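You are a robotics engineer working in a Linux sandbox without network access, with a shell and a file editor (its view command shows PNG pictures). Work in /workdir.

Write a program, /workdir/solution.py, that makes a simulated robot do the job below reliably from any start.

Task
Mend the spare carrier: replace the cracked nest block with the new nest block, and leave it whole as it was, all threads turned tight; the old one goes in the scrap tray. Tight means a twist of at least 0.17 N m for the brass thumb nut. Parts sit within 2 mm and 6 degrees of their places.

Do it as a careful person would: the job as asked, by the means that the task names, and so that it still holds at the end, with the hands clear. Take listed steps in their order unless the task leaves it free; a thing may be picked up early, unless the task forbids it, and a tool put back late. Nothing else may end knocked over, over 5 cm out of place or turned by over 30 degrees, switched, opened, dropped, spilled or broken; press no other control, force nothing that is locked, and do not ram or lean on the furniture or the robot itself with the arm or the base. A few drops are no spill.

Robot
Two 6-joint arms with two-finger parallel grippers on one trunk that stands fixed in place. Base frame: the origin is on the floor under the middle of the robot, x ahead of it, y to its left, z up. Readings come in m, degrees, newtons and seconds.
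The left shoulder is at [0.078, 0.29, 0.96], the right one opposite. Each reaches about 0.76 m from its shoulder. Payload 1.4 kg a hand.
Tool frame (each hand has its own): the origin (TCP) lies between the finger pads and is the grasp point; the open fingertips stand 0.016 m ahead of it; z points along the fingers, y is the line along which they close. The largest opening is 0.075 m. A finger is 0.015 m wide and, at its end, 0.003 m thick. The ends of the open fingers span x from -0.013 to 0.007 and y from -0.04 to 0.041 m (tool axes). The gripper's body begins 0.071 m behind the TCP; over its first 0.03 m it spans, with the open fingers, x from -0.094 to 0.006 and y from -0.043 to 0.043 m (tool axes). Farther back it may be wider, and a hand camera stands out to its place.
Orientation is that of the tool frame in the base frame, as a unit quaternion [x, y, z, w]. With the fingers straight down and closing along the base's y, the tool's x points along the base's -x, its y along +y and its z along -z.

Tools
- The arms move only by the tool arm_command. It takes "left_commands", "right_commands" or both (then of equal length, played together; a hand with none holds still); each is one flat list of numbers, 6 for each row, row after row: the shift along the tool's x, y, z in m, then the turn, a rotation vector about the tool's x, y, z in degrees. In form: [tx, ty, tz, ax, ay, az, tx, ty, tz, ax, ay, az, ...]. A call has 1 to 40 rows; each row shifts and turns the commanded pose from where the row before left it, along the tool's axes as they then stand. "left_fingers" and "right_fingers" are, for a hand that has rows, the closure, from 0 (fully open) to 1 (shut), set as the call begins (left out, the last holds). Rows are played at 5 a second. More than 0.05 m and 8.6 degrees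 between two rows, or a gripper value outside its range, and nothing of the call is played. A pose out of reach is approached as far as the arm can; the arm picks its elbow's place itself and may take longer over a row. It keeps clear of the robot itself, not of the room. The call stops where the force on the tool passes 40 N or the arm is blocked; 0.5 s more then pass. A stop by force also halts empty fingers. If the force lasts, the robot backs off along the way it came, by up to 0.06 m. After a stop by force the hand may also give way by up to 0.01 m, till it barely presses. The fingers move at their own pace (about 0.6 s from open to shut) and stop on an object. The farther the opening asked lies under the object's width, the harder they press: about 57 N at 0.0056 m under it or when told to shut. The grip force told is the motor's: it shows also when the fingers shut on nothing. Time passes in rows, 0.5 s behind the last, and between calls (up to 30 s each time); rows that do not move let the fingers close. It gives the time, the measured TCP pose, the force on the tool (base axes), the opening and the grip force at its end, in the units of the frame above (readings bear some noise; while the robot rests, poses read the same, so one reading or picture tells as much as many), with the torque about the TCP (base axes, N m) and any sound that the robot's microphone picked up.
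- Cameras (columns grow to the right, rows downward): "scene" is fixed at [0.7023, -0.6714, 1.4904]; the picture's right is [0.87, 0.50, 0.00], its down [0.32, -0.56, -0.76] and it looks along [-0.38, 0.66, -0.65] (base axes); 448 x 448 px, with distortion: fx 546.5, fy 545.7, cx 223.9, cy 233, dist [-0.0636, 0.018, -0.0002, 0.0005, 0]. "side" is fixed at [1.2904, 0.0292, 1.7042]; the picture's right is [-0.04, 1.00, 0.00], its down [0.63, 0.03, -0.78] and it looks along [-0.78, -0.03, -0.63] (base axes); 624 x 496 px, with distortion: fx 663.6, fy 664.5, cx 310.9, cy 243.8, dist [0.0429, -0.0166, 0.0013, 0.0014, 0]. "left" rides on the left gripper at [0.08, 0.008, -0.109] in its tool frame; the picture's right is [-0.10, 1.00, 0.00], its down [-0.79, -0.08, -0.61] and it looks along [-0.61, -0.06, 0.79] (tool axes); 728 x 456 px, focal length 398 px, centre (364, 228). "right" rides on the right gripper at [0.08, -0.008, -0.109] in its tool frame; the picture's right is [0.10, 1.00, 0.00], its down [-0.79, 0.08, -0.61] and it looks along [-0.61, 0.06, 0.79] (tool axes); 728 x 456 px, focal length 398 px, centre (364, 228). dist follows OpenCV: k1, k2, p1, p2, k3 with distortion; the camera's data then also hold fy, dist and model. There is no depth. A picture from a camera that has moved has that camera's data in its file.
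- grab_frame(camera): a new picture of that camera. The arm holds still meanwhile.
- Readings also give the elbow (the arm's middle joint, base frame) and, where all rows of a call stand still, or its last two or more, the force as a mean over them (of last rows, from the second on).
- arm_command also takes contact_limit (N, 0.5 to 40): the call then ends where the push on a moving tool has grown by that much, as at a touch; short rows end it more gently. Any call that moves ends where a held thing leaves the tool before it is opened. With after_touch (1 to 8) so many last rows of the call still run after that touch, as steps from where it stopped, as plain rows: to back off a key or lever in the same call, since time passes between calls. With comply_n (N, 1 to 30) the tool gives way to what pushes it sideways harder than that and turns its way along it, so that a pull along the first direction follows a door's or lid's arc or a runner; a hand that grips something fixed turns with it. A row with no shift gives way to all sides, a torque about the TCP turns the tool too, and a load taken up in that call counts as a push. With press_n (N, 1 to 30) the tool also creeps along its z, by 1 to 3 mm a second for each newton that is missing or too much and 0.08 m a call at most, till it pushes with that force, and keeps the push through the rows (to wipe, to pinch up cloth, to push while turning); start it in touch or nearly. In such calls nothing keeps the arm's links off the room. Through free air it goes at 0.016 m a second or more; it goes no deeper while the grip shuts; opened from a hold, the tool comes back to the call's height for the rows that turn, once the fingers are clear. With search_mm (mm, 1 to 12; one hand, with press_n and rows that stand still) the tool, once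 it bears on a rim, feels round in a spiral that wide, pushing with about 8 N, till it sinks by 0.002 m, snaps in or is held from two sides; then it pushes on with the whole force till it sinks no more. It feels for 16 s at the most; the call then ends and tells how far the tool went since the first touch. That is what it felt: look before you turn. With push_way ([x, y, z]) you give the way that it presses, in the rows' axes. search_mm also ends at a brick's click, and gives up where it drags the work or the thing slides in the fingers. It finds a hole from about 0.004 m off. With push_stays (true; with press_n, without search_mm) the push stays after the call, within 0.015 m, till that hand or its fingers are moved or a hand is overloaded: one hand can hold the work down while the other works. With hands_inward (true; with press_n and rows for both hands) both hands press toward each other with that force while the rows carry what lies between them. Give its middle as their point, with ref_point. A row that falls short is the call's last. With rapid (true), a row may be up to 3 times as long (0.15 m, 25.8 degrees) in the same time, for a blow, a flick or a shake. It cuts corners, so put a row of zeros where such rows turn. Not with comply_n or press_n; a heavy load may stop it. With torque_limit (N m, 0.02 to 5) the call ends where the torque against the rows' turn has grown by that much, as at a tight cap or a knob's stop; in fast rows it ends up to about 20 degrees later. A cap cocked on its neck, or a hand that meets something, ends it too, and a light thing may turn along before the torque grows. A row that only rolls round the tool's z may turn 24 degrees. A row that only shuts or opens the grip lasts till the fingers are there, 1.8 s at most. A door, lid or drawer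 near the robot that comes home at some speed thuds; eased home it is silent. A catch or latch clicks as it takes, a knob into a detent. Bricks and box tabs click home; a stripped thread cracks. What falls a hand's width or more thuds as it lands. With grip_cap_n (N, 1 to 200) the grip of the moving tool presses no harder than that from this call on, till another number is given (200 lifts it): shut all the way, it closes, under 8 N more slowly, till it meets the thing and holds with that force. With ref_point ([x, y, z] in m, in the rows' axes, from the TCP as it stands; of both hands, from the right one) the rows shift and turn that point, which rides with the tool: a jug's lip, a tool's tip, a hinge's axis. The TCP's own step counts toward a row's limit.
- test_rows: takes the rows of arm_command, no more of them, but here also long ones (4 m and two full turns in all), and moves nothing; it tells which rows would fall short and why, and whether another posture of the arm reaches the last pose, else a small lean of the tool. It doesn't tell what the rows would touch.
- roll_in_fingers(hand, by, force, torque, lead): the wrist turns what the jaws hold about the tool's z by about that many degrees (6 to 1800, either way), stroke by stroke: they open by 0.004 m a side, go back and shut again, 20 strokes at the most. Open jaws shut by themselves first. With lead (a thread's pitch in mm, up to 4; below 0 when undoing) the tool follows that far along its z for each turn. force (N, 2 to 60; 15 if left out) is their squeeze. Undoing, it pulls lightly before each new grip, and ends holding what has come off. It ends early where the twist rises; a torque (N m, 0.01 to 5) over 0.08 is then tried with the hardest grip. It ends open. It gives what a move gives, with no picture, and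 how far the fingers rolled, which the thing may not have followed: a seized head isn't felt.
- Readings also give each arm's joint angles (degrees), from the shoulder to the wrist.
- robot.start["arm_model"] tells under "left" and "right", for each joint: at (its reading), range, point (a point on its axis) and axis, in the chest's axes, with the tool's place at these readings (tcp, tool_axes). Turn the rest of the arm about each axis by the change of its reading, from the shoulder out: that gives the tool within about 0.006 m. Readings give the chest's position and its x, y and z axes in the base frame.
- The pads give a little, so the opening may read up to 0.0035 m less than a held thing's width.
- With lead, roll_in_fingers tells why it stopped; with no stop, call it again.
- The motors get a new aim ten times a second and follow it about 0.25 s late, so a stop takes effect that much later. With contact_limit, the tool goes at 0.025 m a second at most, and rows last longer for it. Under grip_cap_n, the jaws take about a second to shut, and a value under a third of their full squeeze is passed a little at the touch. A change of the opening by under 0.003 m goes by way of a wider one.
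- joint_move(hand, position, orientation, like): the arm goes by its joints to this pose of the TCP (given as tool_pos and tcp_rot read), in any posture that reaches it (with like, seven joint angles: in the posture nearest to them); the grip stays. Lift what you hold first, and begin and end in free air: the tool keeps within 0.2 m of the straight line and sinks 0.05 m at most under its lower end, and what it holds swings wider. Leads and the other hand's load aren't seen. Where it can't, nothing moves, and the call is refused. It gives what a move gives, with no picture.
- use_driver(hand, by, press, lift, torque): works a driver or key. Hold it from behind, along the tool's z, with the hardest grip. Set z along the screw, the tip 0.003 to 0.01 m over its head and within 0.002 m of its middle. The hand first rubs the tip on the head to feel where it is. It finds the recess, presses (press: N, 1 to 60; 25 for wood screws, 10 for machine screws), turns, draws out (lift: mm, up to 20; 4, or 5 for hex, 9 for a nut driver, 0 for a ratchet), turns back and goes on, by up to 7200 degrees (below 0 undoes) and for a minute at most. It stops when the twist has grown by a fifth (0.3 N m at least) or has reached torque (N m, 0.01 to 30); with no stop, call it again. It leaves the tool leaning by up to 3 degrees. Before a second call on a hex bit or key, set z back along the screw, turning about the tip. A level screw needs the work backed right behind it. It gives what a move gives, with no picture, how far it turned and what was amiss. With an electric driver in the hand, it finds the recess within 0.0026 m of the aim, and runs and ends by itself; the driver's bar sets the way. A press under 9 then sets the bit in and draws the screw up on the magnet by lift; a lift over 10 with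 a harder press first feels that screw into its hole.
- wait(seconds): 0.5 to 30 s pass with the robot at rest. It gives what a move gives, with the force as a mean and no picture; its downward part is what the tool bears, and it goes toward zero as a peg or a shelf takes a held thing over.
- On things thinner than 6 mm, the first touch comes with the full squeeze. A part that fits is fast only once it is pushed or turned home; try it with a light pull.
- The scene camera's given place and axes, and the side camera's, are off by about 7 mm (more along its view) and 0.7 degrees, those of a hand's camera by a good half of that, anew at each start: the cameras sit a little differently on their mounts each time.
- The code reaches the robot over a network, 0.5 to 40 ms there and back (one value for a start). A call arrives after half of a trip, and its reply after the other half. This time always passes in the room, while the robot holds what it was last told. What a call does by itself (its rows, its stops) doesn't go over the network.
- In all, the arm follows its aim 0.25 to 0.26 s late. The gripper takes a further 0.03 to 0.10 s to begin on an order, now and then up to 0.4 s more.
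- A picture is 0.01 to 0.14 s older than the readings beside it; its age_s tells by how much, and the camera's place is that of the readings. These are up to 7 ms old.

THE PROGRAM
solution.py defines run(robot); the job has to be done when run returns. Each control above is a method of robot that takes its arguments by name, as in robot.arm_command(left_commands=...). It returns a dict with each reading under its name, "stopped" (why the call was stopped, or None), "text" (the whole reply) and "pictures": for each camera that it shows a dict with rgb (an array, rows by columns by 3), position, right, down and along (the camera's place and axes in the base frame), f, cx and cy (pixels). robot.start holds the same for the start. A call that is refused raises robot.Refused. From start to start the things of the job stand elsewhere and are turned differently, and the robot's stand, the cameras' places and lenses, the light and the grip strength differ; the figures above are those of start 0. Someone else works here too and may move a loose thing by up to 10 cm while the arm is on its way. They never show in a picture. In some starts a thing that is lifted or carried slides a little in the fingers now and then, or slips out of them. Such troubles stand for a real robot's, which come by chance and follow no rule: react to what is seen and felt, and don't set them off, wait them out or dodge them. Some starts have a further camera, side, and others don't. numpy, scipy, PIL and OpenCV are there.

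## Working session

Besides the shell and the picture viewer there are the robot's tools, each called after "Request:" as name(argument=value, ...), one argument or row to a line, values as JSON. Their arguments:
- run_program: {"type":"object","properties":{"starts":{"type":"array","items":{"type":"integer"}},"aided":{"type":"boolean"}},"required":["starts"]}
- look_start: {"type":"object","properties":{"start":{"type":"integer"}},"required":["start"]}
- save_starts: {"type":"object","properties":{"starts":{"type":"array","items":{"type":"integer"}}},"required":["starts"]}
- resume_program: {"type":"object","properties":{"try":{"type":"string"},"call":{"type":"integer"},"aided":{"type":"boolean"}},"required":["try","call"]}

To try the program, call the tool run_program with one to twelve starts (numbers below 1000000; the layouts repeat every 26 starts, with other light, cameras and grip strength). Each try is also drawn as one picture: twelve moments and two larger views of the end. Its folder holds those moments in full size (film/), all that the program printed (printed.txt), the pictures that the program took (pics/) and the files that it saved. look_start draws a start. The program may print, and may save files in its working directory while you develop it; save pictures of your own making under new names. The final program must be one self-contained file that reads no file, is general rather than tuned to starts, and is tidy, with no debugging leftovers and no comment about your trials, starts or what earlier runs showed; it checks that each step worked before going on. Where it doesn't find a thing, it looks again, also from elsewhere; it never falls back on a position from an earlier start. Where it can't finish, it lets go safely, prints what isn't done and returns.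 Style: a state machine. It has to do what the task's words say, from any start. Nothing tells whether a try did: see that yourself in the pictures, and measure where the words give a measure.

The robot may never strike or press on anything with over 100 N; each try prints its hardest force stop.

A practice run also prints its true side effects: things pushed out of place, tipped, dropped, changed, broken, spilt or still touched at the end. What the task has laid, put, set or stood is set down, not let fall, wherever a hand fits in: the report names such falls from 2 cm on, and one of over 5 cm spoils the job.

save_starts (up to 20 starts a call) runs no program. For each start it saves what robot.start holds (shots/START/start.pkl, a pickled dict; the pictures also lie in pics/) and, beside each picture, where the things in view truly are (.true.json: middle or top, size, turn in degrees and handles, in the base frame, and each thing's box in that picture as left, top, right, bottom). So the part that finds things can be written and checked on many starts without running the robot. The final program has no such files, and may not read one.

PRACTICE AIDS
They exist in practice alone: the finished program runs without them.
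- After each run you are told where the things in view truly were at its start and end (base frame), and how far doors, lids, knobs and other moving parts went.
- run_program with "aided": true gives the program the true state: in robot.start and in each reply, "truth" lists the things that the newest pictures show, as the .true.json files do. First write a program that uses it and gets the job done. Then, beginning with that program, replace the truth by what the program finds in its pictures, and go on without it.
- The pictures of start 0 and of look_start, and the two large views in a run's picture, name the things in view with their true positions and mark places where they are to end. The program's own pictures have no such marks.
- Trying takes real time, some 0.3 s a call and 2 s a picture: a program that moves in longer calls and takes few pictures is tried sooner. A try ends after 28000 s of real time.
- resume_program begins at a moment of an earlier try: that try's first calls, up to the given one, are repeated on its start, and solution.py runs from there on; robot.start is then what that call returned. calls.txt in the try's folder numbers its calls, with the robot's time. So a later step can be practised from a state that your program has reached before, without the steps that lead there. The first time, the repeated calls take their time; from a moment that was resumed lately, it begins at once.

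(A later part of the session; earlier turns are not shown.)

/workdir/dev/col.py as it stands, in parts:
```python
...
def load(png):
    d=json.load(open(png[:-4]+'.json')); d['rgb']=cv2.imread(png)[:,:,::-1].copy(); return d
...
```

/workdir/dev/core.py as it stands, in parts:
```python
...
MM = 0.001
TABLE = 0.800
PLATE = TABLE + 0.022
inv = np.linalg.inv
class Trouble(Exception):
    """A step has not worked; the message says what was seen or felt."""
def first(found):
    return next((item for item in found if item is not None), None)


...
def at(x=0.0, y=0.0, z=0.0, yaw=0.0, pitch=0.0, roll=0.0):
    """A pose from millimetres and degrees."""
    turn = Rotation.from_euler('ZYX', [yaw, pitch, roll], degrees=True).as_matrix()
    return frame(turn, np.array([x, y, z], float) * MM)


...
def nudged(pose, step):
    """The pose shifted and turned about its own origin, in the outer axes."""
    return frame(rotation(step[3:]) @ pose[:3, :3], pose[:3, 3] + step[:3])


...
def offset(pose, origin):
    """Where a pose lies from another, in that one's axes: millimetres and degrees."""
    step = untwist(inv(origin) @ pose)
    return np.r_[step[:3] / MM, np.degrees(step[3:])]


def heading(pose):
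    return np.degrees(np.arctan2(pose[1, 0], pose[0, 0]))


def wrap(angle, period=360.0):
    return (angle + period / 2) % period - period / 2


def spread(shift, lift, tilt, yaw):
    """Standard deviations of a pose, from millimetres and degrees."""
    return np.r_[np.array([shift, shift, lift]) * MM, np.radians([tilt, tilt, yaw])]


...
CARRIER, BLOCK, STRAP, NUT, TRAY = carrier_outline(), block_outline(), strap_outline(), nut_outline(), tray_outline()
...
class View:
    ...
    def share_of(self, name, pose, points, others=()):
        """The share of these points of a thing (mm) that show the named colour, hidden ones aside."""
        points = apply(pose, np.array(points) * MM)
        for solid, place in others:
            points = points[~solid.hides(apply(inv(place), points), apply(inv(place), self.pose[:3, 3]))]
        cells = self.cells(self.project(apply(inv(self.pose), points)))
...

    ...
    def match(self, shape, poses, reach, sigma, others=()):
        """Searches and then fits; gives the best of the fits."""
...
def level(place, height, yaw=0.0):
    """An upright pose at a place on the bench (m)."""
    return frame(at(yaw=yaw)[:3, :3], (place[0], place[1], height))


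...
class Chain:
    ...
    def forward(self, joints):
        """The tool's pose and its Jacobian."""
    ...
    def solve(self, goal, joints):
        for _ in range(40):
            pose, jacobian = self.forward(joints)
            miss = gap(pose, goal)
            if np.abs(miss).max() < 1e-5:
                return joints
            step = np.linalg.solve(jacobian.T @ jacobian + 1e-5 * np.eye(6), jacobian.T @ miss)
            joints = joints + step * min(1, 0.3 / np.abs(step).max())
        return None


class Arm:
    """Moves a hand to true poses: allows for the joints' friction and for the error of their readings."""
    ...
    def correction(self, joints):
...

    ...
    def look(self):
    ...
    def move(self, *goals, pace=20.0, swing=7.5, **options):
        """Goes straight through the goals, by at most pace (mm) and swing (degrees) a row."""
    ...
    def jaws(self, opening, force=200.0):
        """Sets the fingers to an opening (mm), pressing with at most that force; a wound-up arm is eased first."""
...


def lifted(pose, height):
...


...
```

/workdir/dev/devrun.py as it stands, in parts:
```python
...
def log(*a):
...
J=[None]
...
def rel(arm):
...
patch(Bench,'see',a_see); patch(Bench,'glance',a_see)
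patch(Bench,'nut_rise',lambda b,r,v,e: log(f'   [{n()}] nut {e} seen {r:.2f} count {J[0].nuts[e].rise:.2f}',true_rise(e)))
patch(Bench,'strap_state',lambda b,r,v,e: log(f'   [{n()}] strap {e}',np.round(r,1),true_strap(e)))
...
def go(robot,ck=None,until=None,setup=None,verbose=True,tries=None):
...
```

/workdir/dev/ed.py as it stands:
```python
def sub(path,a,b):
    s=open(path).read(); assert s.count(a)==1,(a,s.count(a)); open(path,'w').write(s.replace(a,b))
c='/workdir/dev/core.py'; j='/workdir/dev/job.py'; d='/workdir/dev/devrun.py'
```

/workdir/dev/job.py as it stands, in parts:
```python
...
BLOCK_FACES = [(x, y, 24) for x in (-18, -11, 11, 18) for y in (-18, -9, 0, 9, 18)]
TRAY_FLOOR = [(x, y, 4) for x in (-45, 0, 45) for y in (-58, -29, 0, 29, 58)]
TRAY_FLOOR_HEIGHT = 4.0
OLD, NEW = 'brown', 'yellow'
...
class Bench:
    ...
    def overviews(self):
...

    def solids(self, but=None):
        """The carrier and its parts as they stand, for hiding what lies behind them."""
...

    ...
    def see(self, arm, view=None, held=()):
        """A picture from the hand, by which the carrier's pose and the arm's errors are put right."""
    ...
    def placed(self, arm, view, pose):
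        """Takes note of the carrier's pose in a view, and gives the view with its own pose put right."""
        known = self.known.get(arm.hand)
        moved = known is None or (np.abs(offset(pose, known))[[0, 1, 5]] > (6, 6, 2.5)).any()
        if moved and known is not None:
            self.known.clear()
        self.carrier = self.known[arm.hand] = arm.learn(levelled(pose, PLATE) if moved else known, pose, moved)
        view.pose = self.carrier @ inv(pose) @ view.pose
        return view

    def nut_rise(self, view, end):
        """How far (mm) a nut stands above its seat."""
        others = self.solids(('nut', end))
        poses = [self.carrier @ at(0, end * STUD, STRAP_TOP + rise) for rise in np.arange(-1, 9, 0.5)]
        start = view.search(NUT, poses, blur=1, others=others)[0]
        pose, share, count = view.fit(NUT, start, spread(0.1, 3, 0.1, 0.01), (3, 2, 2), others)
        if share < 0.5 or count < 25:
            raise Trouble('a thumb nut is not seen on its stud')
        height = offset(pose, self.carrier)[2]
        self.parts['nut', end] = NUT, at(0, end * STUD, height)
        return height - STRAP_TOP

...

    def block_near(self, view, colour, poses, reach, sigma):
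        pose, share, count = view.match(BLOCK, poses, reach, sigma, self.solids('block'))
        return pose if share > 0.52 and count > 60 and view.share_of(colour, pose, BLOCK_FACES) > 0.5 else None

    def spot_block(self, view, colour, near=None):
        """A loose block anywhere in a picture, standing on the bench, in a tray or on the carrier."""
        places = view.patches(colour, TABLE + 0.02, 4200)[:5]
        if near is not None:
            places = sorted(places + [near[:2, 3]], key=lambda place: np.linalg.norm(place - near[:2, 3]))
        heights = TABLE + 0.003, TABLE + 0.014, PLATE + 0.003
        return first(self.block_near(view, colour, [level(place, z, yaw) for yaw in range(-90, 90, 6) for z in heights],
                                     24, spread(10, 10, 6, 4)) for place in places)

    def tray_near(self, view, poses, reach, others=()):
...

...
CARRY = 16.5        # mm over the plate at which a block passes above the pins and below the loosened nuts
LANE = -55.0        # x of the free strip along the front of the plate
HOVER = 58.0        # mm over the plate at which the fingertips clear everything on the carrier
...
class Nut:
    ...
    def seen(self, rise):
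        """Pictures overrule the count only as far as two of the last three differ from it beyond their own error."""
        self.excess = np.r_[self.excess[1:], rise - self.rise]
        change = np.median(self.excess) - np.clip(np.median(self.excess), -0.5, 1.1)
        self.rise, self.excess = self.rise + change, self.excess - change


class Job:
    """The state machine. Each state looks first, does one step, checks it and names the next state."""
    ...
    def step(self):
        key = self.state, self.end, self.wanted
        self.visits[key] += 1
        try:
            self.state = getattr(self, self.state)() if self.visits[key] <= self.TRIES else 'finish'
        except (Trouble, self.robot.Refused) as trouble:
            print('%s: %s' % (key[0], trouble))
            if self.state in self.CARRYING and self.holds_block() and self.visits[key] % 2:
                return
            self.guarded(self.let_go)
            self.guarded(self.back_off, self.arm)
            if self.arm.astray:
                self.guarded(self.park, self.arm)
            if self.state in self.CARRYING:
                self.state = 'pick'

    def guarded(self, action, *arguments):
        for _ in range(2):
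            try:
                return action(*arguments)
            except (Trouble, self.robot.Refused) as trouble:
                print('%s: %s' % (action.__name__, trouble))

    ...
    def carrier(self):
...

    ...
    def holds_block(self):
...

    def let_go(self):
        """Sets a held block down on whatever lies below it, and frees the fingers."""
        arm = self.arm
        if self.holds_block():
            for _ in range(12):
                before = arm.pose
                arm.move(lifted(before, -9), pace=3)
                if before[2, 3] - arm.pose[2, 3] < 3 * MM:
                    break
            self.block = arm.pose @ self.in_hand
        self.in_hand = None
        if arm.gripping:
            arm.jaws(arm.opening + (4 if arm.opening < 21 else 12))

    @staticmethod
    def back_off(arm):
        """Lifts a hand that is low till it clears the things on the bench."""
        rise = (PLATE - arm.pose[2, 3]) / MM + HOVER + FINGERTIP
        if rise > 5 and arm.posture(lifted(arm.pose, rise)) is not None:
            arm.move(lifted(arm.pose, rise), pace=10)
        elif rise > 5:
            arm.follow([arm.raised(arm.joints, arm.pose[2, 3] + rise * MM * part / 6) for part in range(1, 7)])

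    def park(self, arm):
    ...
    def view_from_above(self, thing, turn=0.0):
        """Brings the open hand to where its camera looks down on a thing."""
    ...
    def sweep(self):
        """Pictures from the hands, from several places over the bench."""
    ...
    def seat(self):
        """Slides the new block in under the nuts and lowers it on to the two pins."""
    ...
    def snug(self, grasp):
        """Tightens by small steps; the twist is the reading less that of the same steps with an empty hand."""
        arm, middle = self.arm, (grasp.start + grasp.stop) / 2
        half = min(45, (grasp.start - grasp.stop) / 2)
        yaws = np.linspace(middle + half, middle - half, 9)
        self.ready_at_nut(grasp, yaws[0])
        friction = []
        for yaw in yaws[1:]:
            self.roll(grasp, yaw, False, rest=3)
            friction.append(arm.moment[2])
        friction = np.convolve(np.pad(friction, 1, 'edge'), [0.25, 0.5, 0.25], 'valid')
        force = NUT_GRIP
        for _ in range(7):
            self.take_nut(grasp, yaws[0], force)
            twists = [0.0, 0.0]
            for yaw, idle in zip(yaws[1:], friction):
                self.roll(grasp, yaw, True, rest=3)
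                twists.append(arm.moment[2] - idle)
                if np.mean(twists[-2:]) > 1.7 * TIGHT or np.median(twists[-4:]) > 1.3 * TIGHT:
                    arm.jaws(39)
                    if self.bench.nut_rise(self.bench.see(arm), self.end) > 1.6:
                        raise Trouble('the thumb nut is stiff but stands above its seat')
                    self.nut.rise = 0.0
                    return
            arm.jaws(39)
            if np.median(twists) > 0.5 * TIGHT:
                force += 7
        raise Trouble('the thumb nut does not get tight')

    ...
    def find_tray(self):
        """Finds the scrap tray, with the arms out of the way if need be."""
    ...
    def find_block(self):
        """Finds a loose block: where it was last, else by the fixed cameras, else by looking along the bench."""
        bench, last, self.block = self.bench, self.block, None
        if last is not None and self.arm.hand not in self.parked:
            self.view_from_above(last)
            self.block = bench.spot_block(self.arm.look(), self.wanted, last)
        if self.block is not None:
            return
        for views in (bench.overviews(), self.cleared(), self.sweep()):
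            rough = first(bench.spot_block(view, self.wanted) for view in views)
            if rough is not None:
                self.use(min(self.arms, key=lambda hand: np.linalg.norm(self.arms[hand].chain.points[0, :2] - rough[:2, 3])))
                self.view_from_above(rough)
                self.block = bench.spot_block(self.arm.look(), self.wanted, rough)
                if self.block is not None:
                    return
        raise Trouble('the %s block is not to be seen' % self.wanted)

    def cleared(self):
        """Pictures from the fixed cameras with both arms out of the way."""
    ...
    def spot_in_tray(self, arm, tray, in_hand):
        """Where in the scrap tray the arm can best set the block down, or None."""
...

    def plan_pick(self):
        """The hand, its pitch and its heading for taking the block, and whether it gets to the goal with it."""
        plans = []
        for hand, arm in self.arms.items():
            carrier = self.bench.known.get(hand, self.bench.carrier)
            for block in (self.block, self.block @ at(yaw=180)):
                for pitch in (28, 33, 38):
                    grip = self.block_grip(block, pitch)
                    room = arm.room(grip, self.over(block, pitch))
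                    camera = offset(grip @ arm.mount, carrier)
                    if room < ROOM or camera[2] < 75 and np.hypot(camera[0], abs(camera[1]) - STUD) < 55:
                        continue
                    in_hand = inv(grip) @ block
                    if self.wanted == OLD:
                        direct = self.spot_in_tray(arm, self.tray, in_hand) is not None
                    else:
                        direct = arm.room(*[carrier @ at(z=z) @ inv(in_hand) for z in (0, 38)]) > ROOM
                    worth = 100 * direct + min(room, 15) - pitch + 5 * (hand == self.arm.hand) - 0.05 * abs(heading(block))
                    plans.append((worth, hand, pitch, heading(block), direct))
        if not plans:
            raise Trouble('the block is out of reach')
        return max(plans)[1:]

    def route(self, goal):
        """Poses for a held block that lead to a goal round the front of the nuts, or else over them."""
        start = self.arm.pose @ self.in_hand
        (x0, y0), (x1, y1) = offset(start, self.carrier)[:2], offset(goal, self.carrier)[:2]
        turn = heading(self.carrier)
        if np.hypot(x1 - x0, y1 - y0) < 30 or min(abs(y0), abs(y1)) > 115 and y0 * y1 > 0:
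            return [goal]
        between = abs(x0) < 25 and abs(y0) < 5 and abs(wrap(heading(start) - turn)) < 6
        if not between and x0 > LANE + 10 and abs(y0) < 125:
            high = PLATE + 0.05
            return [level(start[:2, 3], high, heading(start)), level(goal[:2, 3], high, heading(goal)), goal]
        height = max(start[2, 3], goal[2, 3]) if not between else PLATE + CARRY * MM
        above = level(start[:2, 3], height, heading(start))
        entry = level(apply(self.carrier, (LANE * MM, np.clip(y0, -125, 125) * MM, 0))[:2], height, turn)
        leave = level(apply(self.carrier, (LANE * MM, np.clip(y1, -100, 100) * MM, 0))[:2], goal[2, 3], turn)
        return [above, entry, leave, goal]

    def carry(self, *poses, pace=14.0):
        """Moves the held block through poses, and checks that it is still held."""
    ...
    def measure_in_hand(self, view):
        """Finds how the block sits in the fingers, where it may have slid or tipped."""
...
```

```bash
cd /workdir/dev && cat > /tmp/e.py <<'EOF'
import sys; sys.path.append('/workdir/dev')
from ed import *
# nut optional
sub(j,'''        """How far (mm) a nut stands above its seat."""''','''        """How far (mm) a nut stands above its seat, or None if its outline is too faint."""''')
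sub(j,'''            raise Trouble('a thumb nut is not seen on its stud')
''','''            return None
''')
sub(j,'''        self.excess = np.r_[self.excess[1:], rise - self.rise]
''','''        if rise is None:
            return
        self.excess = np.r_[self.excess[1:], rise - self.rise]
''')
sub(j,'''                    if self.bench.nut_rise(self.bench.see(arm), self.end) > 1.6:
''','''                    if (self.bench.nut_rise(self.bench.see(arm), self.end) or 0) > 1.6:
''')
# moved carrier
sub(j,'''        view.pose = self.carrier @ inv(pose) @ view.pose
''','''        if known is not None and (np.abs(offset(pose, known))[[0, 1, 5]] > (25, 25, 12)).any():
            raise Trouble('the carrier has moved')
        view.pose = self.carrier @ inv(pose) @ view.pose
''')
# leaning blocks
sub(j,'''    def block_near(self, view, colour, poses, reach, sigma):
        pose, share, count = view.match(BLOCK, poses, reach, sigma, self.solids('block'))
        return pose if share > 0.52 and count > 60 and view.share_of(colour, pose, BLOCK_FACES) > 0.5 else None
''','''    def block_near(self, view, colour, poses, reach, sigma, least=0.52):
        pose, share, count = view.match(BLOCK, poses, reach, sigma, self.solids('block'))
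        return pose if share > least and count > 60 and view.share_of(colour, pose, BLOCK_FACES) > 0.5 else None
''')
sub(j,'''        """A loose block anywhere in a picture, standing on the bench, in a tray or on the carrier."""''',
'''        """A loose block anywhere in a picture: standing on the bench, in a tray or on the carrier, or else leaning."""''')
sub(j,'''        heights = TABLE + 0.003, TABLE + 0.014, PLATE + 0.003
        return first(self.block_near(view, colour, [level(place, z, yaw) for yaw in range(-90, 90, 6) for z in heights],
                                     24, spread(10, 10, 6, 4)) for place in places)
''','''        standing = [at(z=z, yaw=yaw) for yaw in range(-90, 90, 6) for z in (3, 14, 25)]
        leaning = [at(0, 0, z, yaw, *tilt) @ at(z=-14) for yaw in range(-90, 90, 8) for z in (24, 36) for tilt in LEANS]
        return first(self.block_near(view, colour, [level(place, TABLE) @ pose for pose in poses], 24, spread(10, 10, 6, 4), least)
                     for poses, least in ((standing, 0.7), (standing + leaning, 0.52)) for place in places)
''')
sub(j,'''TRAY_FLOOR = [''','''LEANS = [(pitch, 0) for pitch in (-34, -17, 17, 34)] + [(0, roll) for roll in (-42, -28, -14, 14, 28, 42)]
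TRAY_FLOOR = [''')
# tray
sub(j,'''        arm = self.arm
        for _ in range(3):
            spot = self.spot_in_tray(arm, self.tray, self.in_hand)
            if spot is None:
                raise Trouble('the scrap tray is out of reach')
            above = level(spot[:2, 3], PLATE + 0.021, heading(spot))
            self.carry(*self.route(above))
            view = arm.look()
            self.measure_in_hand(view)
            tray = self.bench.tray_near(view, [self.tray @ at(yaw=yaw) for yaw in range(-12, 13, 3)], 30,
                                        [(BLOCK, arm.pose @ self.in_hand)])
            before, self.tray = self.tray, tray
            if tray is None:
                self.find_tray()
            if np.linalg.norm(self.tray[:2, 3] - before[:2, 3]) < 0.04:
                break
        spot = self.spot_in_tray(arm, self.tray, self.in_hand)
        if spot is None:
            raise Trouble('the scrap tray is out of reach')
        self.carry(level(spot[:2, 3], above[2, 3], heading(spot)), lifted(spot, 6), pace=6)
''','''        arm = self.arm
        for short in (0, 30, 15):
            self.carry(*self.route(self.place_in_tray() @ at(-short, 0, OVER_TRAY)))
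            view = arm.look()
            self.measure_in_hand(view)
            before, poses = self.tray, [self.tray @ at(yaw=yaw) for yaw in range(-15, 16, 3)]
            self.tray = self.bench.tray_near(view, poses, 60, [(BLOCK, arm.pose @ self.in_hand)])
            if self.tray is None:
                self.find_tray()
            elif np.linalg.norm(self.tray[:2, 3] - before[:2, 3]) < 0.04:
                break
        spot = self.place_in_tray()
        self.carry(lifted(spot, OVER_TRAY), lifted(spot, 6), pace=6)
''')
sub(j,'''    def plan_pick(self):''','''    def place_in_tray(self):
        spot = self.spot_in_tray(self.arm, self.tray, self.in_hand)
        if spot is None:
            raise Trouble('the scrap tray is out of reach')
        return spot

    def plan_pick(self):''')
sub(j,'''LANE = -55.0 ''','''OVER_TRAY = 39.0    # mm over the scrap tray's floor at which a block passes above its rim
LANE = -55.0 ''')
# go on with the rest if the old block is lost
sub(j,'''            self.state = getattr(self, self.state)() if self.visits[key] <= self.TRIES else 'finish'
''','''            self.state = getattr(self, self.state)() if self.visits[key] <= self.TRIES else self.give_up()
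''')
sub(j,'''    def guarded(self, action''','''    def give_up(self):
        """A cracked block that is off the carrier but cannot be got into the tray does not hold up the rest."""
        if self.wanted == OLD and 'block' not in self.bench.parts and self.in_hand is None:
            self.wanted, self.block = NEW, None
            return 'pick'
        return 'finish'

    def guarded(self, action''')
sub(d,"nut {e} seen {r:.2f}","nut {e} seen {r if r is None else round(r,2)}")
EOF
python3 /tmp/e.py; cd /workdir; grep -h '^== ' runs/030_start121/log.txt;  grep -h '^== ' runs/030_start119/log.txt | sed -n 5,10p; sed -n '/== pick end -1 brown/,/== swing_in/p' runs/030_start121/log.txt | cut -c1-190
```

```text
== survey end 1 brown call 0 clock 0 real 1
== loosen end 1 brown call 5 clock 7 real 11
== swing_out end 1 brown call 64 clock 117 real 206
== loosen end -1 brown call 87 clock 142 real 246
== swing_out end -1 brown call 152 clock 247 real 419
== pick end -1 brown call 183 clock 281 real 479
== scrap end -1 brown call 196 clock 296 real 502
== pick end -1 yellow call 205 clock 311 real 525
== seat end -1 yellow call 220 clock 331 real 553
== swing_in end 1 yellow call 259 clock 368 real 613
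== tighten end 1 yellow call 280 clock 390 real 649
== swing_in end -1 yellow call 370 clock 532 real 822
== tighten end -1 yellow call 392 clock 558 real 862
== inspect end -1 yellow call 496 clock 717 real 1078
== end call 507 clock 738 real 1100
== swing_out end -1 brown call 191 clock 288 real 508
== pick end -1 brown call 214 clock 310 real 556
== scrap end -1 brown call 226 clock 324 real 578
== pick end -1 yellow call 235 clock 338 real 601
== seat end -1 yellow call 252 clock 359 real 631
== swing_in end 1 yellow call 282 clock 389 real 686
== pick end -1 brown call 183 clock 281 real 479
   [184] tray_near [ 434. -159.  800.] 0.4
   plan_pick ('right', 28, np.float64(0.2533540437517072), True)
   [187] see right C [439.8  62.1] 0.2 tip [ 3.3  0.9 55.2] op 58.0 TRUE [0.417, 0.06, 0.828] -90.0 tilt 0
   [188] settle miss [ 0.9  0.5 -1.5 -0.2 -0.  -0. ] F [2.  3.1 1.8]
   [189] see right C [439.7  62.1] 0.3 tip [ 2.5 -0.2 36.8] op 58.0 TRUE [0.417, 0.06, 0.828] -90.0 tilt 0
   [190] settle miss [-0.   0.3 -0.4  0.2 -0.1 -0.2] F [-0.8 -0.8  2.8]
   [191] jaws 0 -> 43.3 tip [ 3.2 -0.1 18.2] F [-0.5  0.4  4.4]
   [193] held rel [-2.7 -2.4  9.9 -0.7  1.6  0.3] in hand [  10.1    0.    28.3    0.  -151.2    0.2] TRUE [0.415, 0.057, 0.845] -90.0 tilt 1
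   [196] settle miss [ 1.6 -0.3  2.6  0.2 -0.4 -0.2] F [-1.  -1.2 -2.6]
== scrap end -1 brown call 196 clock 296 real 502
   [198] held rel [  -8.  -222.    18.5   -0.5    0.3   -0.3] in hand [   9.7   -0.    28.8    0.  -151.4   -0.1] TRUE [0.409, -0.162, 0.857] -91.0 tilt 1
   [198] tray_near [ 437.4 -149.2  800. ] 0.5
   [205] block_near brown [ 435.8 -151.5  802. ] rel [  -4.8 -213.6  -20.    -0.6    0.2   -0.2] TRUE [0.412, -0.152, 0.818] -90.0 tilt 0
== pick end -1 yellow call 205 clock 311 real 525
   [206] block_near yellow [466.4 270.1 802.3] rel [ 27.6 207.9 -19.7  -0.4   0.2 -65.3] TRUE [0.456, 0.277, 0.819] 24.0 tilt 0
   [210] block_near yellow [451.3 285.2 801.7] rel [ 12.6 223.1 -20.3   0.7   0.5 -65.6] TRUE [0.456, 0.277, 0.819] 24.0 tilt 0
   plan_pick ('left', 28, np.float64(-65.35187758163586), np.True_)
   [213] block_near yellow [451.1 281.4 802.1] rel [ 12.4 219.3 -19.9   0.2   0.6 -66.2] TRUE [0.456, 0.277, 0.819] 24.0 tilt 0
   [214] settle miss [ 1.4  0.2  2.6  0.1 -0.7  0.1] F [-0.2  0.9  2.2]
   [215] block_near yellow [451.1 280.7 802.1] rel [ 12.4 218.6 -19.9   0.3   0.7 -66.3] TRUE [0.456, 0.277, 0.819] 24.0 tilt 0
   [216] settle miss [ 0.  -0.2  0.3 -0.  -0.   0. ] F [-0.1  1.5  1.9]
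   [217] jaws 0 -> 43.3 tip [ 42.9 214.4  -2.5] F [-1.3  1.8  4.3]
   [219] held rel [ 40.  216.1  11.6  -1.   -0.4 -67. ] in hand [  11.1   -0.2   31.6   -0.1 -152.9   -0.2] TRUE [0.454, 0.277, 0.849] 24.0 tilt 2
   [220] settle miss [-0.2 -0.4 -0.3  0.4 -0.3  0. ] F [-2.9  1.  -2.5]
== seat end -1 yellow call 220 clock 331 real 553
   [222] held rel [-59.    0.7  15.1   0.5   1.    0. ] in hand [  11.8   -0.1   30.9   -0.5 -152.5    0. ] TRUE [0.359, 0.059, 0.852] 90.0 tilt 1
   [222] see left C [413.5  63. ] 0.8 tip [-54.6  -0.5  37.1] op 43.1 TRUE [0.417, 0.06, 0.828] -90.0 tilt 0
   [225] settle miss [-1.1  0.7 -0.9 -0.  -0.1 -0.1] F [-4.6  2.4 -1.4]
   [228] settle miss [ 0.4 -1.3 -0.  -0.3 -0.5 -0. ] F [-3.3  2.1 -1. ]
   [229] held rel [-0.9  1.9 15.9  0.4  0.6  0.2] in hand [  11.8   -0.1   31.    -0.5 -152.4    0.2] TRUE [0.416, 0.062, 0.852] 90.0 tilt 0
   [229] see left C [413.7  62.9] 0.8 tip [ 2.4  2.2 36.2] op 43.1 TRUE [0.417, 0.06, 0.828] -90.0 tilt 0
   [236] settle miss [ 0.8 -1.   1.1 -0.3 -0.4 -0. ] F [0.6 0.7 0.9]
   [237] held rel [-1.6  1.4  9.1  0.2  0.6 -0.2] in hand [  11.9   -0.2   30.9   -0.3 -152.3   -0.1] TRUE [0.416, 0.061, 0.845] 90.0 tilt 0
   [237] see left C [413.5  62.8] 0.7 tip [ 2.9  1.7 29.7] op 43.1 TRUE [0.417, 0.06, 0.828] -90.0 tilt 0
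   [244] settle miss [ 0.3  0.5 -0.  -0.1 -0.2  0.2] F [ 2.4 -1.3 -0.4]
   [245] held rel [-0.4  0.1 10.5  0.4  0.   0.1] in hand [  11.9   -0.1   30.8   -0.5 -152.4    0.2] TRUE [0.416, 0.06, 0.846] 90.0 tilt 1
   [245] see left C [413.7  62.7] 0.8 tip [ 2.8  0.4 30.2] op 43.1 TRUE [0.417, 0.06, 0.828] -90.0 tilt 0
   [250] settle miss [-0.4 -0.   0.1  0.   0.1 -0.2] F [ 2.7 -1.5 -1.5]
   [251] held rel [ 0.3  0.1 10.2  0.1  0.   0.2] in hand [  11.9   -0.1   30.8   -0.6 -152.4    0.3] TRUE [0.418, 0.06, 0.846] 90.0 tilt 1
   [251] see left C [413.6  62.7] 0.8 tip [ 4.3  0.2 30.4] op 43.1 TRUE [0.417, 0.06, 0.828] -90.0 tilt 0
   [253] held rel [-0.7  0.7 -1.   0.1  0.   0. ] in hand [  11.7   -0.1   31.    -0.6 -152.4    0.3] TRUE [0.417, 0.06, 0.836] 90.0 tilt 1
   [253] see left C [413.4  62.8] 0.8 tip [ 3.4  0.6 20.9] op 43.1 TRUE [0.417, 0.06, 0.828] -90.0 tilt 0
   [259] see left C [413.2  62.9] 0.8 tip [-14.7  -2.9  86.3] op 57.1 TRUE [0.417, 0.06, 0.828] -90.0 tilt 0
   [259] block_near yellow [412.6  63.4 822.9] rel [-0.6  0.4  0.9  0.1 -0.4 -0.3] TRUE [0.417, 0.06, 0.836] 89.0 tilt 0
== swing_in end 1 yellow call 259 clock 368 real 613
```

```bash
cd /workdir/dev && cat > /tmp/e.py <<'EOF'
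import sys; sys.path.append('/workdir/dev')
from ed import *
sub(j,'''        bench, last, self.block = self.bench, self.block, None
        if last is not None and self.arm.hand not in self.parked:
            self.view_from_above(last)
            self.block = bench.spot_block(self.arm.look(), self.wanted, last)
        if self.block is not None:
            return
        for views in (bench.overviews(), self.cleared(), self.sweep()):
            rough = first(bench.spot_block(view, self.wanted) for view in views)
            if rough is not None:
''','''        bench, last, self.block = self.bench, self.block, None
        for views in (None, bench.overviews(), self.cleared(), self.sweep()):
            rough = last if views is None else first(bench.spot_block(view, self.wanted) for view in views)
            if rough is not None:
''')
sub(j,'''        if np.hypot(x1 - x0, y1 - y0) < 30 or min(abs(y0), abs(y1)) > 115 and y0 * y1 > 0:
            return [goal]
        between = abs(x0) < 25 and abs(y0) < 5 and abs(wrap(heading(start) - turn)) < 6
        if not between and x0 > LANE + 10 and abs(y0) < 125:
            high = PLATE + 0.05
            return [level(start[:2, 3], high, heading(start)), level(goal[:2, 3], high, heading(goal)), goal]
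        height = max(start[2, 3], goal[2, 3]) if not between else PLATE + CARRY * MM
        above = level(start[:2, 3], height, heading(start))
''','''        if min(abs(y0), abs(y1)) > 115 and y0 * y1 > 0:
            return [goal]
        if abs(x0) < 45 and abs(y0) < 15:
            above = self.carrier @ at(x0, 0, CARRY)
        elif x0 > LANE + 15 and abs(y0) < 100:
            high = PLATE + 0.05
            return [level(start[:2, 3], high, heading(start)), level(goal[:2, 3], high, heading(goal)), goal]
        else:
            above = level(start[:2, 3], max(start[2, 3], goal[2, 3]), heading(start))
        height = above[2, 3]
''')
EOF
python3 /tmp/e.py; sed -n '/def route/,/def carry/p' job.py
cat > /workdir/dev/faults.py <<'EOF'
from devrun import *
import json,glob
def which(robot):
    p=np.array(robot.start['pictures']['scene']['position'])
    for f in sorted(glob.glob('/workdir/runs/0[23][0-9]_start*/pics/000_scene.json'))[::-1]:
        if np.abs(np.array(json.load(open(f))['position'])-p).max()<2e-4: return int(f.split('_start')[1].split('/')[0])
def drop(colour,test,state=None):
    """lets the block go where test(x,y,z rel. carrier) first holds"""
    follow=Arm.follow; armed=[True]
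    def f(arm,path,*a,**k):
        j=J[0]
        if armed[0] and j.wanted==colour and j.holds_block() and arm is j.arm and (state is None or j.state==state):
            for i,q in enumerate(path):
                o=offset(nudged(arm.chain.forward(q)[0],arm.correction(q))@j.in_hand,j.carrier)
                if test(*o[:3]):
                    armed[0]=False; follow(arm,path[:i+1],*a,**k)
                    log('   FAULT drop at',offset(arm.pose@j.in_hand,j.carrier).round(0))
                    arm.jaws(52); arm.move(lifted(arm.pose,6)); arm.jaws(0,50); arm.command,arm.astray=arm.read,True
                    raise Trouble('the held thing has left')
        return follow(arm,path,*a,**k)
    Arm.follow=f
def strap_slip(state,angle):
    th=Job.turn_heel; armed=[True]
    def f(j,grasp,a,goal,h):
        if armed[0] and j.state==state:
            armed[0]=False; th(j,grasp,a,angle,h); log('   FAULT strap let go at',angle)
            j.arm.jaws(27); j.arm.move(j.arm.pose@at(z=-16)); j.arm.jaws(0,55); j.arm.command,j.arm.astray=j.arm.read,True
            raise Trouble('the held thing has left')
        return th(j,grasp,a,goal,h)
    Job.turn_heel=f
EOF
cat > /workdir/solution.py <<'EOF'
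import sys; sys.path.append('/workdir/dev')
from faults import *
S={119:lambda:drop(OLD,lambda x,y,z:x<-8,'scrap'),
120:lambda:drop(OLD,lambda x,y,z:y<-40,'scrap'),
121:lambda:drop(OLD,lambda x,y,z:y<-80,'scrap'),
122:lambda:drop(OLD,lambda x,y,z:y<-105,'scrap'),
123:lambda:drop(OLD,lambda x,y,z:y<-135,'scrap'),
124:lambda:drop(NEW,lambda x,y,z:y<160,'seat'),
125:lambda:drop(NEW,lambda x,y,z:y<100,'seat'),
127:lambda:drop(NEW,lambda x,y,z:y<82,'seat'),
105:lambda:drop(NEW,lambda x,y,z:abs(y)<10 and x>-28,'seat'),
116:lambda:drop(NEW,lambda x,y,z:abs(y)<10 and x>-10,'seat'),
118:lambda:strap_slip('swing_out',45),
104:lambda:strap_slip('swing_in',35)}
def run(robot):
    s=which(robot); S[s]()
    go(robot,until=lambda j:j.state==('tighten' if s==104 else 'swing_in'))
EOF
```

```text
    def route(self, goal):
        """Poses for a held block that lead to a goal round the front of the nuts, or else over them."""
        start = self.arm.pose @ self.in_hand
        (x0, y0), (x1, y1) = offset(start, self.carrier)[:2], offset(goal, self.carrier)[:2]
        turn = heading(self.carrier)
        if min(abs(y0), abs(y1)) > 115 and y0 * y1 > 0:
            return [goal]
        if abs(x0) < 45 and abs(y0) < 15:
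            above = self.carrier @ at(x0, 0, CARRY)
        elif x0 > LANE + 15 and abs(y0) < 100:
            high = PLATE + 0.05
            return [level(start[:2, 3], high, heading(start)), level(goal[:2, 3], high, heading(goal)), goal]
        else:
            above = level(start[:2, 3], max(start[2, 3], goal[2, 3]), heading(start))
        height = above[2, 3]
        entry = level(apply(self.carrier, (LANE * MM, np.clip(y0, -125, 125) * MM, 0))[:2], height, turn)
        leave = level(apply(self.carrier, (LANE * MM, np.clip(y1, -100, 100) * MM, 0))[:2], goal[2, 3], turn)
        return [above, entry, leave, goal]

    def carry(self, *poses, pace=14.0):
```

Request:
run_program(
  starts=[119,120,121,122,123,124,125,127,105,116,118,104],
  aided=true,
)

```text
start 119: the program ran to its end; ended at 410 s after 308 calls; force stops 0; side effects: none; picture: runs/031_start119/film.png
truly, at the start (base frame, m): new nest block middle [0.518, 0.165, 0.819], turned -109.0 degrees; strap clamp middle [0.468, 0.012, 0.838], turned -90.0 degrees; strap clamp middle [0.468, -0.092, 0.838], turned -90.0 degrees; brass thumb nut middle [0.468, 0.012, 0.851], turned -90.0 degrees; brass thumb nut middle [0.468, -0.092, 0.851], turned -90.0 degrees; cracked nest block middle [0.468, -0.04, 0.836], turned -90.0 degrees; scrap tray top [0.468, -0.25, 0.804], turned -90.0 degrees; scrap tray middle [0.468, -0.25, 0.816], turned -90.0 degrees; spare carrier middle [0.468, -0.04, 0.828], turned -90.0 degrees; spare part tray middle [0.514, 0.166, 0.804], turned -109.0 degrees; timer dial middle [0.644, -0.13, 0.859], turned to -60.0 degrees (shut -60.0, open 60.0); start button middle [0.642, -0.225, 0.853], slid to -0.0 (shut 0.0, open 0.003); emergency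 stop button middle [0.66, 0.178, 0.881], slid to 0.0 (shut 0.0, open 0.007)
truly, at the end (base frame, m): new nest block middle [0.467, -0.04, 0.836], turned -90.0 degrees; strap clamp middle [0.465, 0.013, 0.828], turned -1.0 degrees; strap clamp middle [0.466, -0.092, 0.828], turned -180.0 degrees; brass thumb nut middle [0.466, 0.012, 0.856], turned 7.0 degrees; brass thumb nut middle [0.466, -0.092, 0.856], turned 8.0 degrees; cracked nest block middle [0.463, -0.25, 0.818], turned -90.0 degrees; scrap tray top [0.468, -0.25, 0.804], turned -90.0 degrees; spare carrier middle [0.466, -0.04, 0.828], turned -90.0 degrees; timer dial middle [0.644, -0.13, 0.859], turned to -60.0 degrees (shut -60.0, open 60.0); scrap tray middle [0.468, -0.25, 0.816], turned -90.0 degrees; spare part tray middle [0.514, 0.166, 0.804], turned -109.0 degrees; red reject box middle [0.684, -0.025, 0.817], turned -93.0 degrees; start button middle [0.642, -0.225, 0.853], slid to -0.0 (shut 0.0, open 0.003); green pass box middle [0.68, 0.075, 0.817], turned -88.0 degrees; emergency stop button middle [0.66, 0.178, 0.881], slid to 0.0 (shut 0.0, open 0.007); curing box middle [0.715, -0.175, 0.828], turned -90.0 degrees
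truly, parts that move: timer dial turns from -60 (shut) to 60 (open) degrees: -60 at the start, -60 to -60 on the way, -60 at the end; start button slides from 0 (shut) to 3 (open) mm: -0 at the start, -0 to -0 on the way, -0 at the end; emergency stop button slides from 0 (shut) to 7 (open) mm: 0 at the start, 0 to 0 on the way, 0 at the end; trim dial turns from -90 (shut) to 90 (open) degrees: 0 at the start, 0 to 0 on the way, 0 at the end; feed button slides from 0 (shut) to 3 (open) mm: -0 at the start, -0 to -0 on the way, -0 at the end; return button slides from 0 (shut) to 3 (open) mm: -0 at the start, -0 to -0 on the way, -0 at the end; curing box lid turns from 0 (shut) to 105 (open) degrees: -0 at the start, -0 to -0 on the way, -0 at the end; nest switch turns from 0 (shut) to 90 (open) degrees: 0 at the start, 0 to 0 on the way, 0 at the end
scrap: the held thing has left

start 120: the program ran to its end; ended at 446 s after 322 calls; force stops 0; side effects: none; picture: runs/031_start120/film.png
truly, at the start (base frame, m): new nest block middle [0.566, 0.299, 0.814], turned 119.0 degrees; strap clamp middle [0.468, 0.112, 0.838], turned -90.0 degrees; strap clamp middle [0.468, 0.008, 0.838], turned -90.0 degrees; brass thumb nut middle [0.468, 0.112, 0.851], turned -90.0 degrees; brass thumb nut middle [0.468, 0.008, 0.851], turned -90.0 degrees; cracked nest block middle [0.468, 0.06, 0.836], turned -90.0 degrees; scrap tray top [0.468, -0.15, 0.804], turned -90.0 degrees; scrap tray middle [0.468, -0.15, 0.816], turned -90.0 degrees; spare carrier middle [0.468, 0.06, 0.828], turned -90.0 degrees; spare part tray middle [0.468, 0.265, 0.804], turned -90.0 degrees; start button middle [0.642, -0.125, 0.853], slid to -0.0 (shut 0.0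, open 0.003); timer dial middle [0.644, -0.03, 0.859], turned to -60.0 degrees (shut -60.0, open 60.0); curing box cord middle [0.771, -0.202, 0.823]; curing box middle [0.715, -0.075, 0.828], turned -90.0 degrees; emergency stop button middle [0.66, 0.278, 0.881], slid to 0.0 (shut 0.0, open 0.007); curing box lid middle [0.749, -0.075, 0.884], turned to -0.0 degrees (shut 0.0, open 105.0)
truly, at the end (base frame, m): new nest block middle [0.467, 0.061, 0.836], turned 90.0 degrees; strap clamp middle [0.466, 0.111, 0.828], turned -2.0 degrees; strap clamp middle [0.467, 0.008, 0.828], turned -179.0 degrees; brass thumb nut middle [0.467, 0.112, 0.856], turned 10.0 degrees; brass thumb nut middle [0.467, 0.008, 0.856], turned -29.0 degrees; cracked nest block middle [0.463, -0.152, 0.818], turned -90.0 degrees; scrap tray top [0.468, -0.15, 0.804], turned -90.0 degrees; spare carrier middle [0.467, 0.06, 0.828], turned -90.0 degrees; timer dial middle [0.644, -0.03, 0.859], turned to -60.0 degrees (shut -60.0, open 60.0); scrap tray middle [0.468, -0.15, 0.816], turned -90.0 degrees; spare part tray middle [0.468, 0.265, 0.804], turned -90.0 degrees; red reject box middle [0.684, 0.075, 0.817], turned -93.0 degrees; start button middle [0.642, -0.125, 0.853], slid to -0.0 (shut 0.0, open 0.003); green pass box middle [0.68, 0.175, 0.817], turned -88.0 degrees; emergency stop button middle [0.66, 0.278, 0.881], slid to 0.0 (shut 0.0, open 0.007); curing box middle [0.715, -0.075, 0.828], turned -90.0 degrees
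truly, parts that move: start button slides from 0 (shut) to 3 (open) mm: -0 at the start, -0 to -0 on the way, -0 at the end; timer dial turns from -60 (shut) to 60 (open) degrees: -60 at the start, -60 to -60 on the way, -60 at the end; emergency stop button slides from 0 (shut) to 7 (open) mm: 0 at the start, 0 to 0 on the way, 0 at the end; curing box lid turns from 0 (shut) to 105 (open) degrees: -0 at the start, -0 to -0 on the way, -0 at the end; test button slides from 0 (shut) to 3 (open) mm: -0 at the start, -0 to -0 on the way, -0 at the end; return button slides from 0 (shut) to 3 (open) mm: -0 at the start, -0 to -0 on the way, -0 at the end; store button slides from 0 (shut) to 3 (open) mm: -0 at the start, -0 to -0 on the way, -0 at the end; feed button slides from 0 (shut) to 3 (open) mm: -0 at the start, -0 to -0 on the way, -0 at the end
scrap: the held thing has left

start 121: the program ran to its end; ended at 388 s after 272 calls; force stops 0; side effects: none; picture: runs/031_start121/film.png
truly, at the start (base frame, m): new nest block middle [0.456, 0.277, 0.819], turned 24.0 degrees; strap clamp middle [0.418, 0.112, 0.838], turned -90.0 degrees; strap clamp middle [0.418, 0.008, 0.838], turned -90.0 degrees; brass thumb nut middle [0.418, 0.112, 0.851], turned -90.0 degrees; brass thumb nut middle [0.418, 0.008, 0.851], turned -90.0 degrees; cracked nest block middle [0.418, 0.06, 0.836], turned -90.0 degrees; scrap tray top [0.418, -0.15, 0.804], turned -90.0 degrees; spare part tray middle [0.475, 0.276, 0.804], turned -73.0 degrees; scrap tray middle [0.418, -0.15, 0.816], turned -90.0 degrees; spare carrier middle [0.418, 0.06, 0.828], turned -90.0 degrees; emergency stop button middle [0.61, 0.278, 0.881], slid to 0.0 (shut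 0.0, open 0.007); feed button middle [0.594, 0.345, 0.855], slid to -0.0 (shut 0.0, open 0.003); return button middle [0.594, 0.398, 0.855], slid to -0.0 (shut 0.0, open 0.003); green pass box middle [0.63, 0.175, 0.817], turned -88.0 degrees; timer dial middle [0.594, -0.03, 0.859], turned to -60.0 degrees (shut -60.0, open 60.0); start button middle [0.592, -0.125, 0.853], slid to -0.0 (shut 0.0, open 0.003)
truly, at the end (base frame, m): new nest block middle [0.417, 0.06, 0.836], turned 89.0 degrees; strap clamp middle [0.416, 0.112, 0.828], turned -1.0 degrees; strap clamp middle [0.416, 0.007, 0.828], turned -179.0 degrees; brass thumb nut middle [0.417, 0.112, 0.856], turned 10.0 degrees; brass thumb nut middle [0.417, 0.008, 0.856], turned 9.0 degrees; cracked nest block middle [0.411, -0.152, 0.818], turned -90.0 degrees; scrap tray top [0.418, -0.15, 0.804], turned -90.0 degrees; spare carrier middle [0.417, 0.06, 0.828], turned -90.0 degrees; timer dial middle [0.594, -0.03, 0.859], turned to -60.0 degrees (shut -60.0, open 60.0); scrap tray middle [0.418, -0.15, 0.816], turned -90.0 degrees; spare part tray middle [0.475, 0.276, 0.804], turned -73.0 degrees; red reject box middle [0.634, 0.075, 0.817], turned -93.0 degrees; start button middle [0.592, -0.125, 0.853], slid to -0.0 (shut 0.0, open 0.003); green pass box middle [0.63, 0.175, 0.817], turned -88.0 degrees; emergency stop button middle [0.61, 0.278, 0.881], slid to 0.0 (shut 0.0, open 0.007); curing box middle [0.665, -0.075, 0.828], turned -90.0 degrees
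truly, parts that move: emergency stop button slides from 0 (shut) to 7 (open) mm: 0 at the start, 0 to 0 on the way, 0 at the end; feed button slides from 0 (shut) to 3 (open) mm: -0 at the start, -0 to -0 on the way, -0 at the end; return button slides from 0 (shut) to 3 (open) mm: -0 at the start, -0 to -0 on the way, -0 at the end; timer dial turns from -60 (shut) to 60 (open) degrees: -60 at the start, -60 to -60 on the way, -60 at the end; start button slides from 0 (shut) to 3 (open) mm: -0 at the start, -0 to -0 on the way, -0 at the end; test button slides from 0 (shut) to 3 (open) mm: -0 at the start, -0 to -0 on the way, -0 at the end; store button slides from 0 (shut) to 3 (open) mm: -0 at the start, -0 to -0 on the way, -0 at the end; trim dial turns from -90 (shut) to 90 (open) degrees: 0 at the start, 0 to 0 on the way, 0 at the end
scrap: the held thing has left

start 122: the program ran to its end; ended at 392 s after 278 calls; force stops 0; side effects: none; picture: runs/031_start122/film.png
truly, at the start (base frame, m): new nest block middle [0.464, 0.21, 0.819], turned -10.0 degrees; strap clamp middle [0.418, 0.012, 0.838], turned -90.0 degrees; strap clamp middle [0.418, -0.092, 0.838], turned -90.0 degrees; brass thumb nut middle [0.418, 0.012, 0.851], turned -90.0 degrees; brass thumb nut middle [0.418, -0.092, 0.851], turned -90.0 degrees; cracked nest block middle [0.418, -0.04, 0.836], turned -90.0 degrees; scrap tray top [0.418, -0.25, 0.804], turned -90.0 degrees; scrap tray middle [0.418, -0.25, 0.816], turned -90.0 degrees; spare carrier middle [0.418, -0.04, 0.828], turned -90.0 degrees; spare part tray middle [0.474, 0.177, 0.804], turned -99.0 degrees; timer dial middle [0.594, -0.13, 0.859], turned to -60.0 degrees (shut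 -60.0, open 60.0); start button middle [0.592, -0.225, 0.853], slid to -0.0 (shut 0.0, open 0.003); emergency stop button middle [0.61, 0.178, 0.881], slid to 0.0 (shut 0.0, open 0.007); feed button middle [0.594, 0.245, 0.855], slid to -0.0 (shut 0.0, open 0.003); curing box middle [0.665, -0.175, 0.828], turned -90.0 degrees; red reject box middle [0.634, -0.025, 0.817], turned -93.0 degrees
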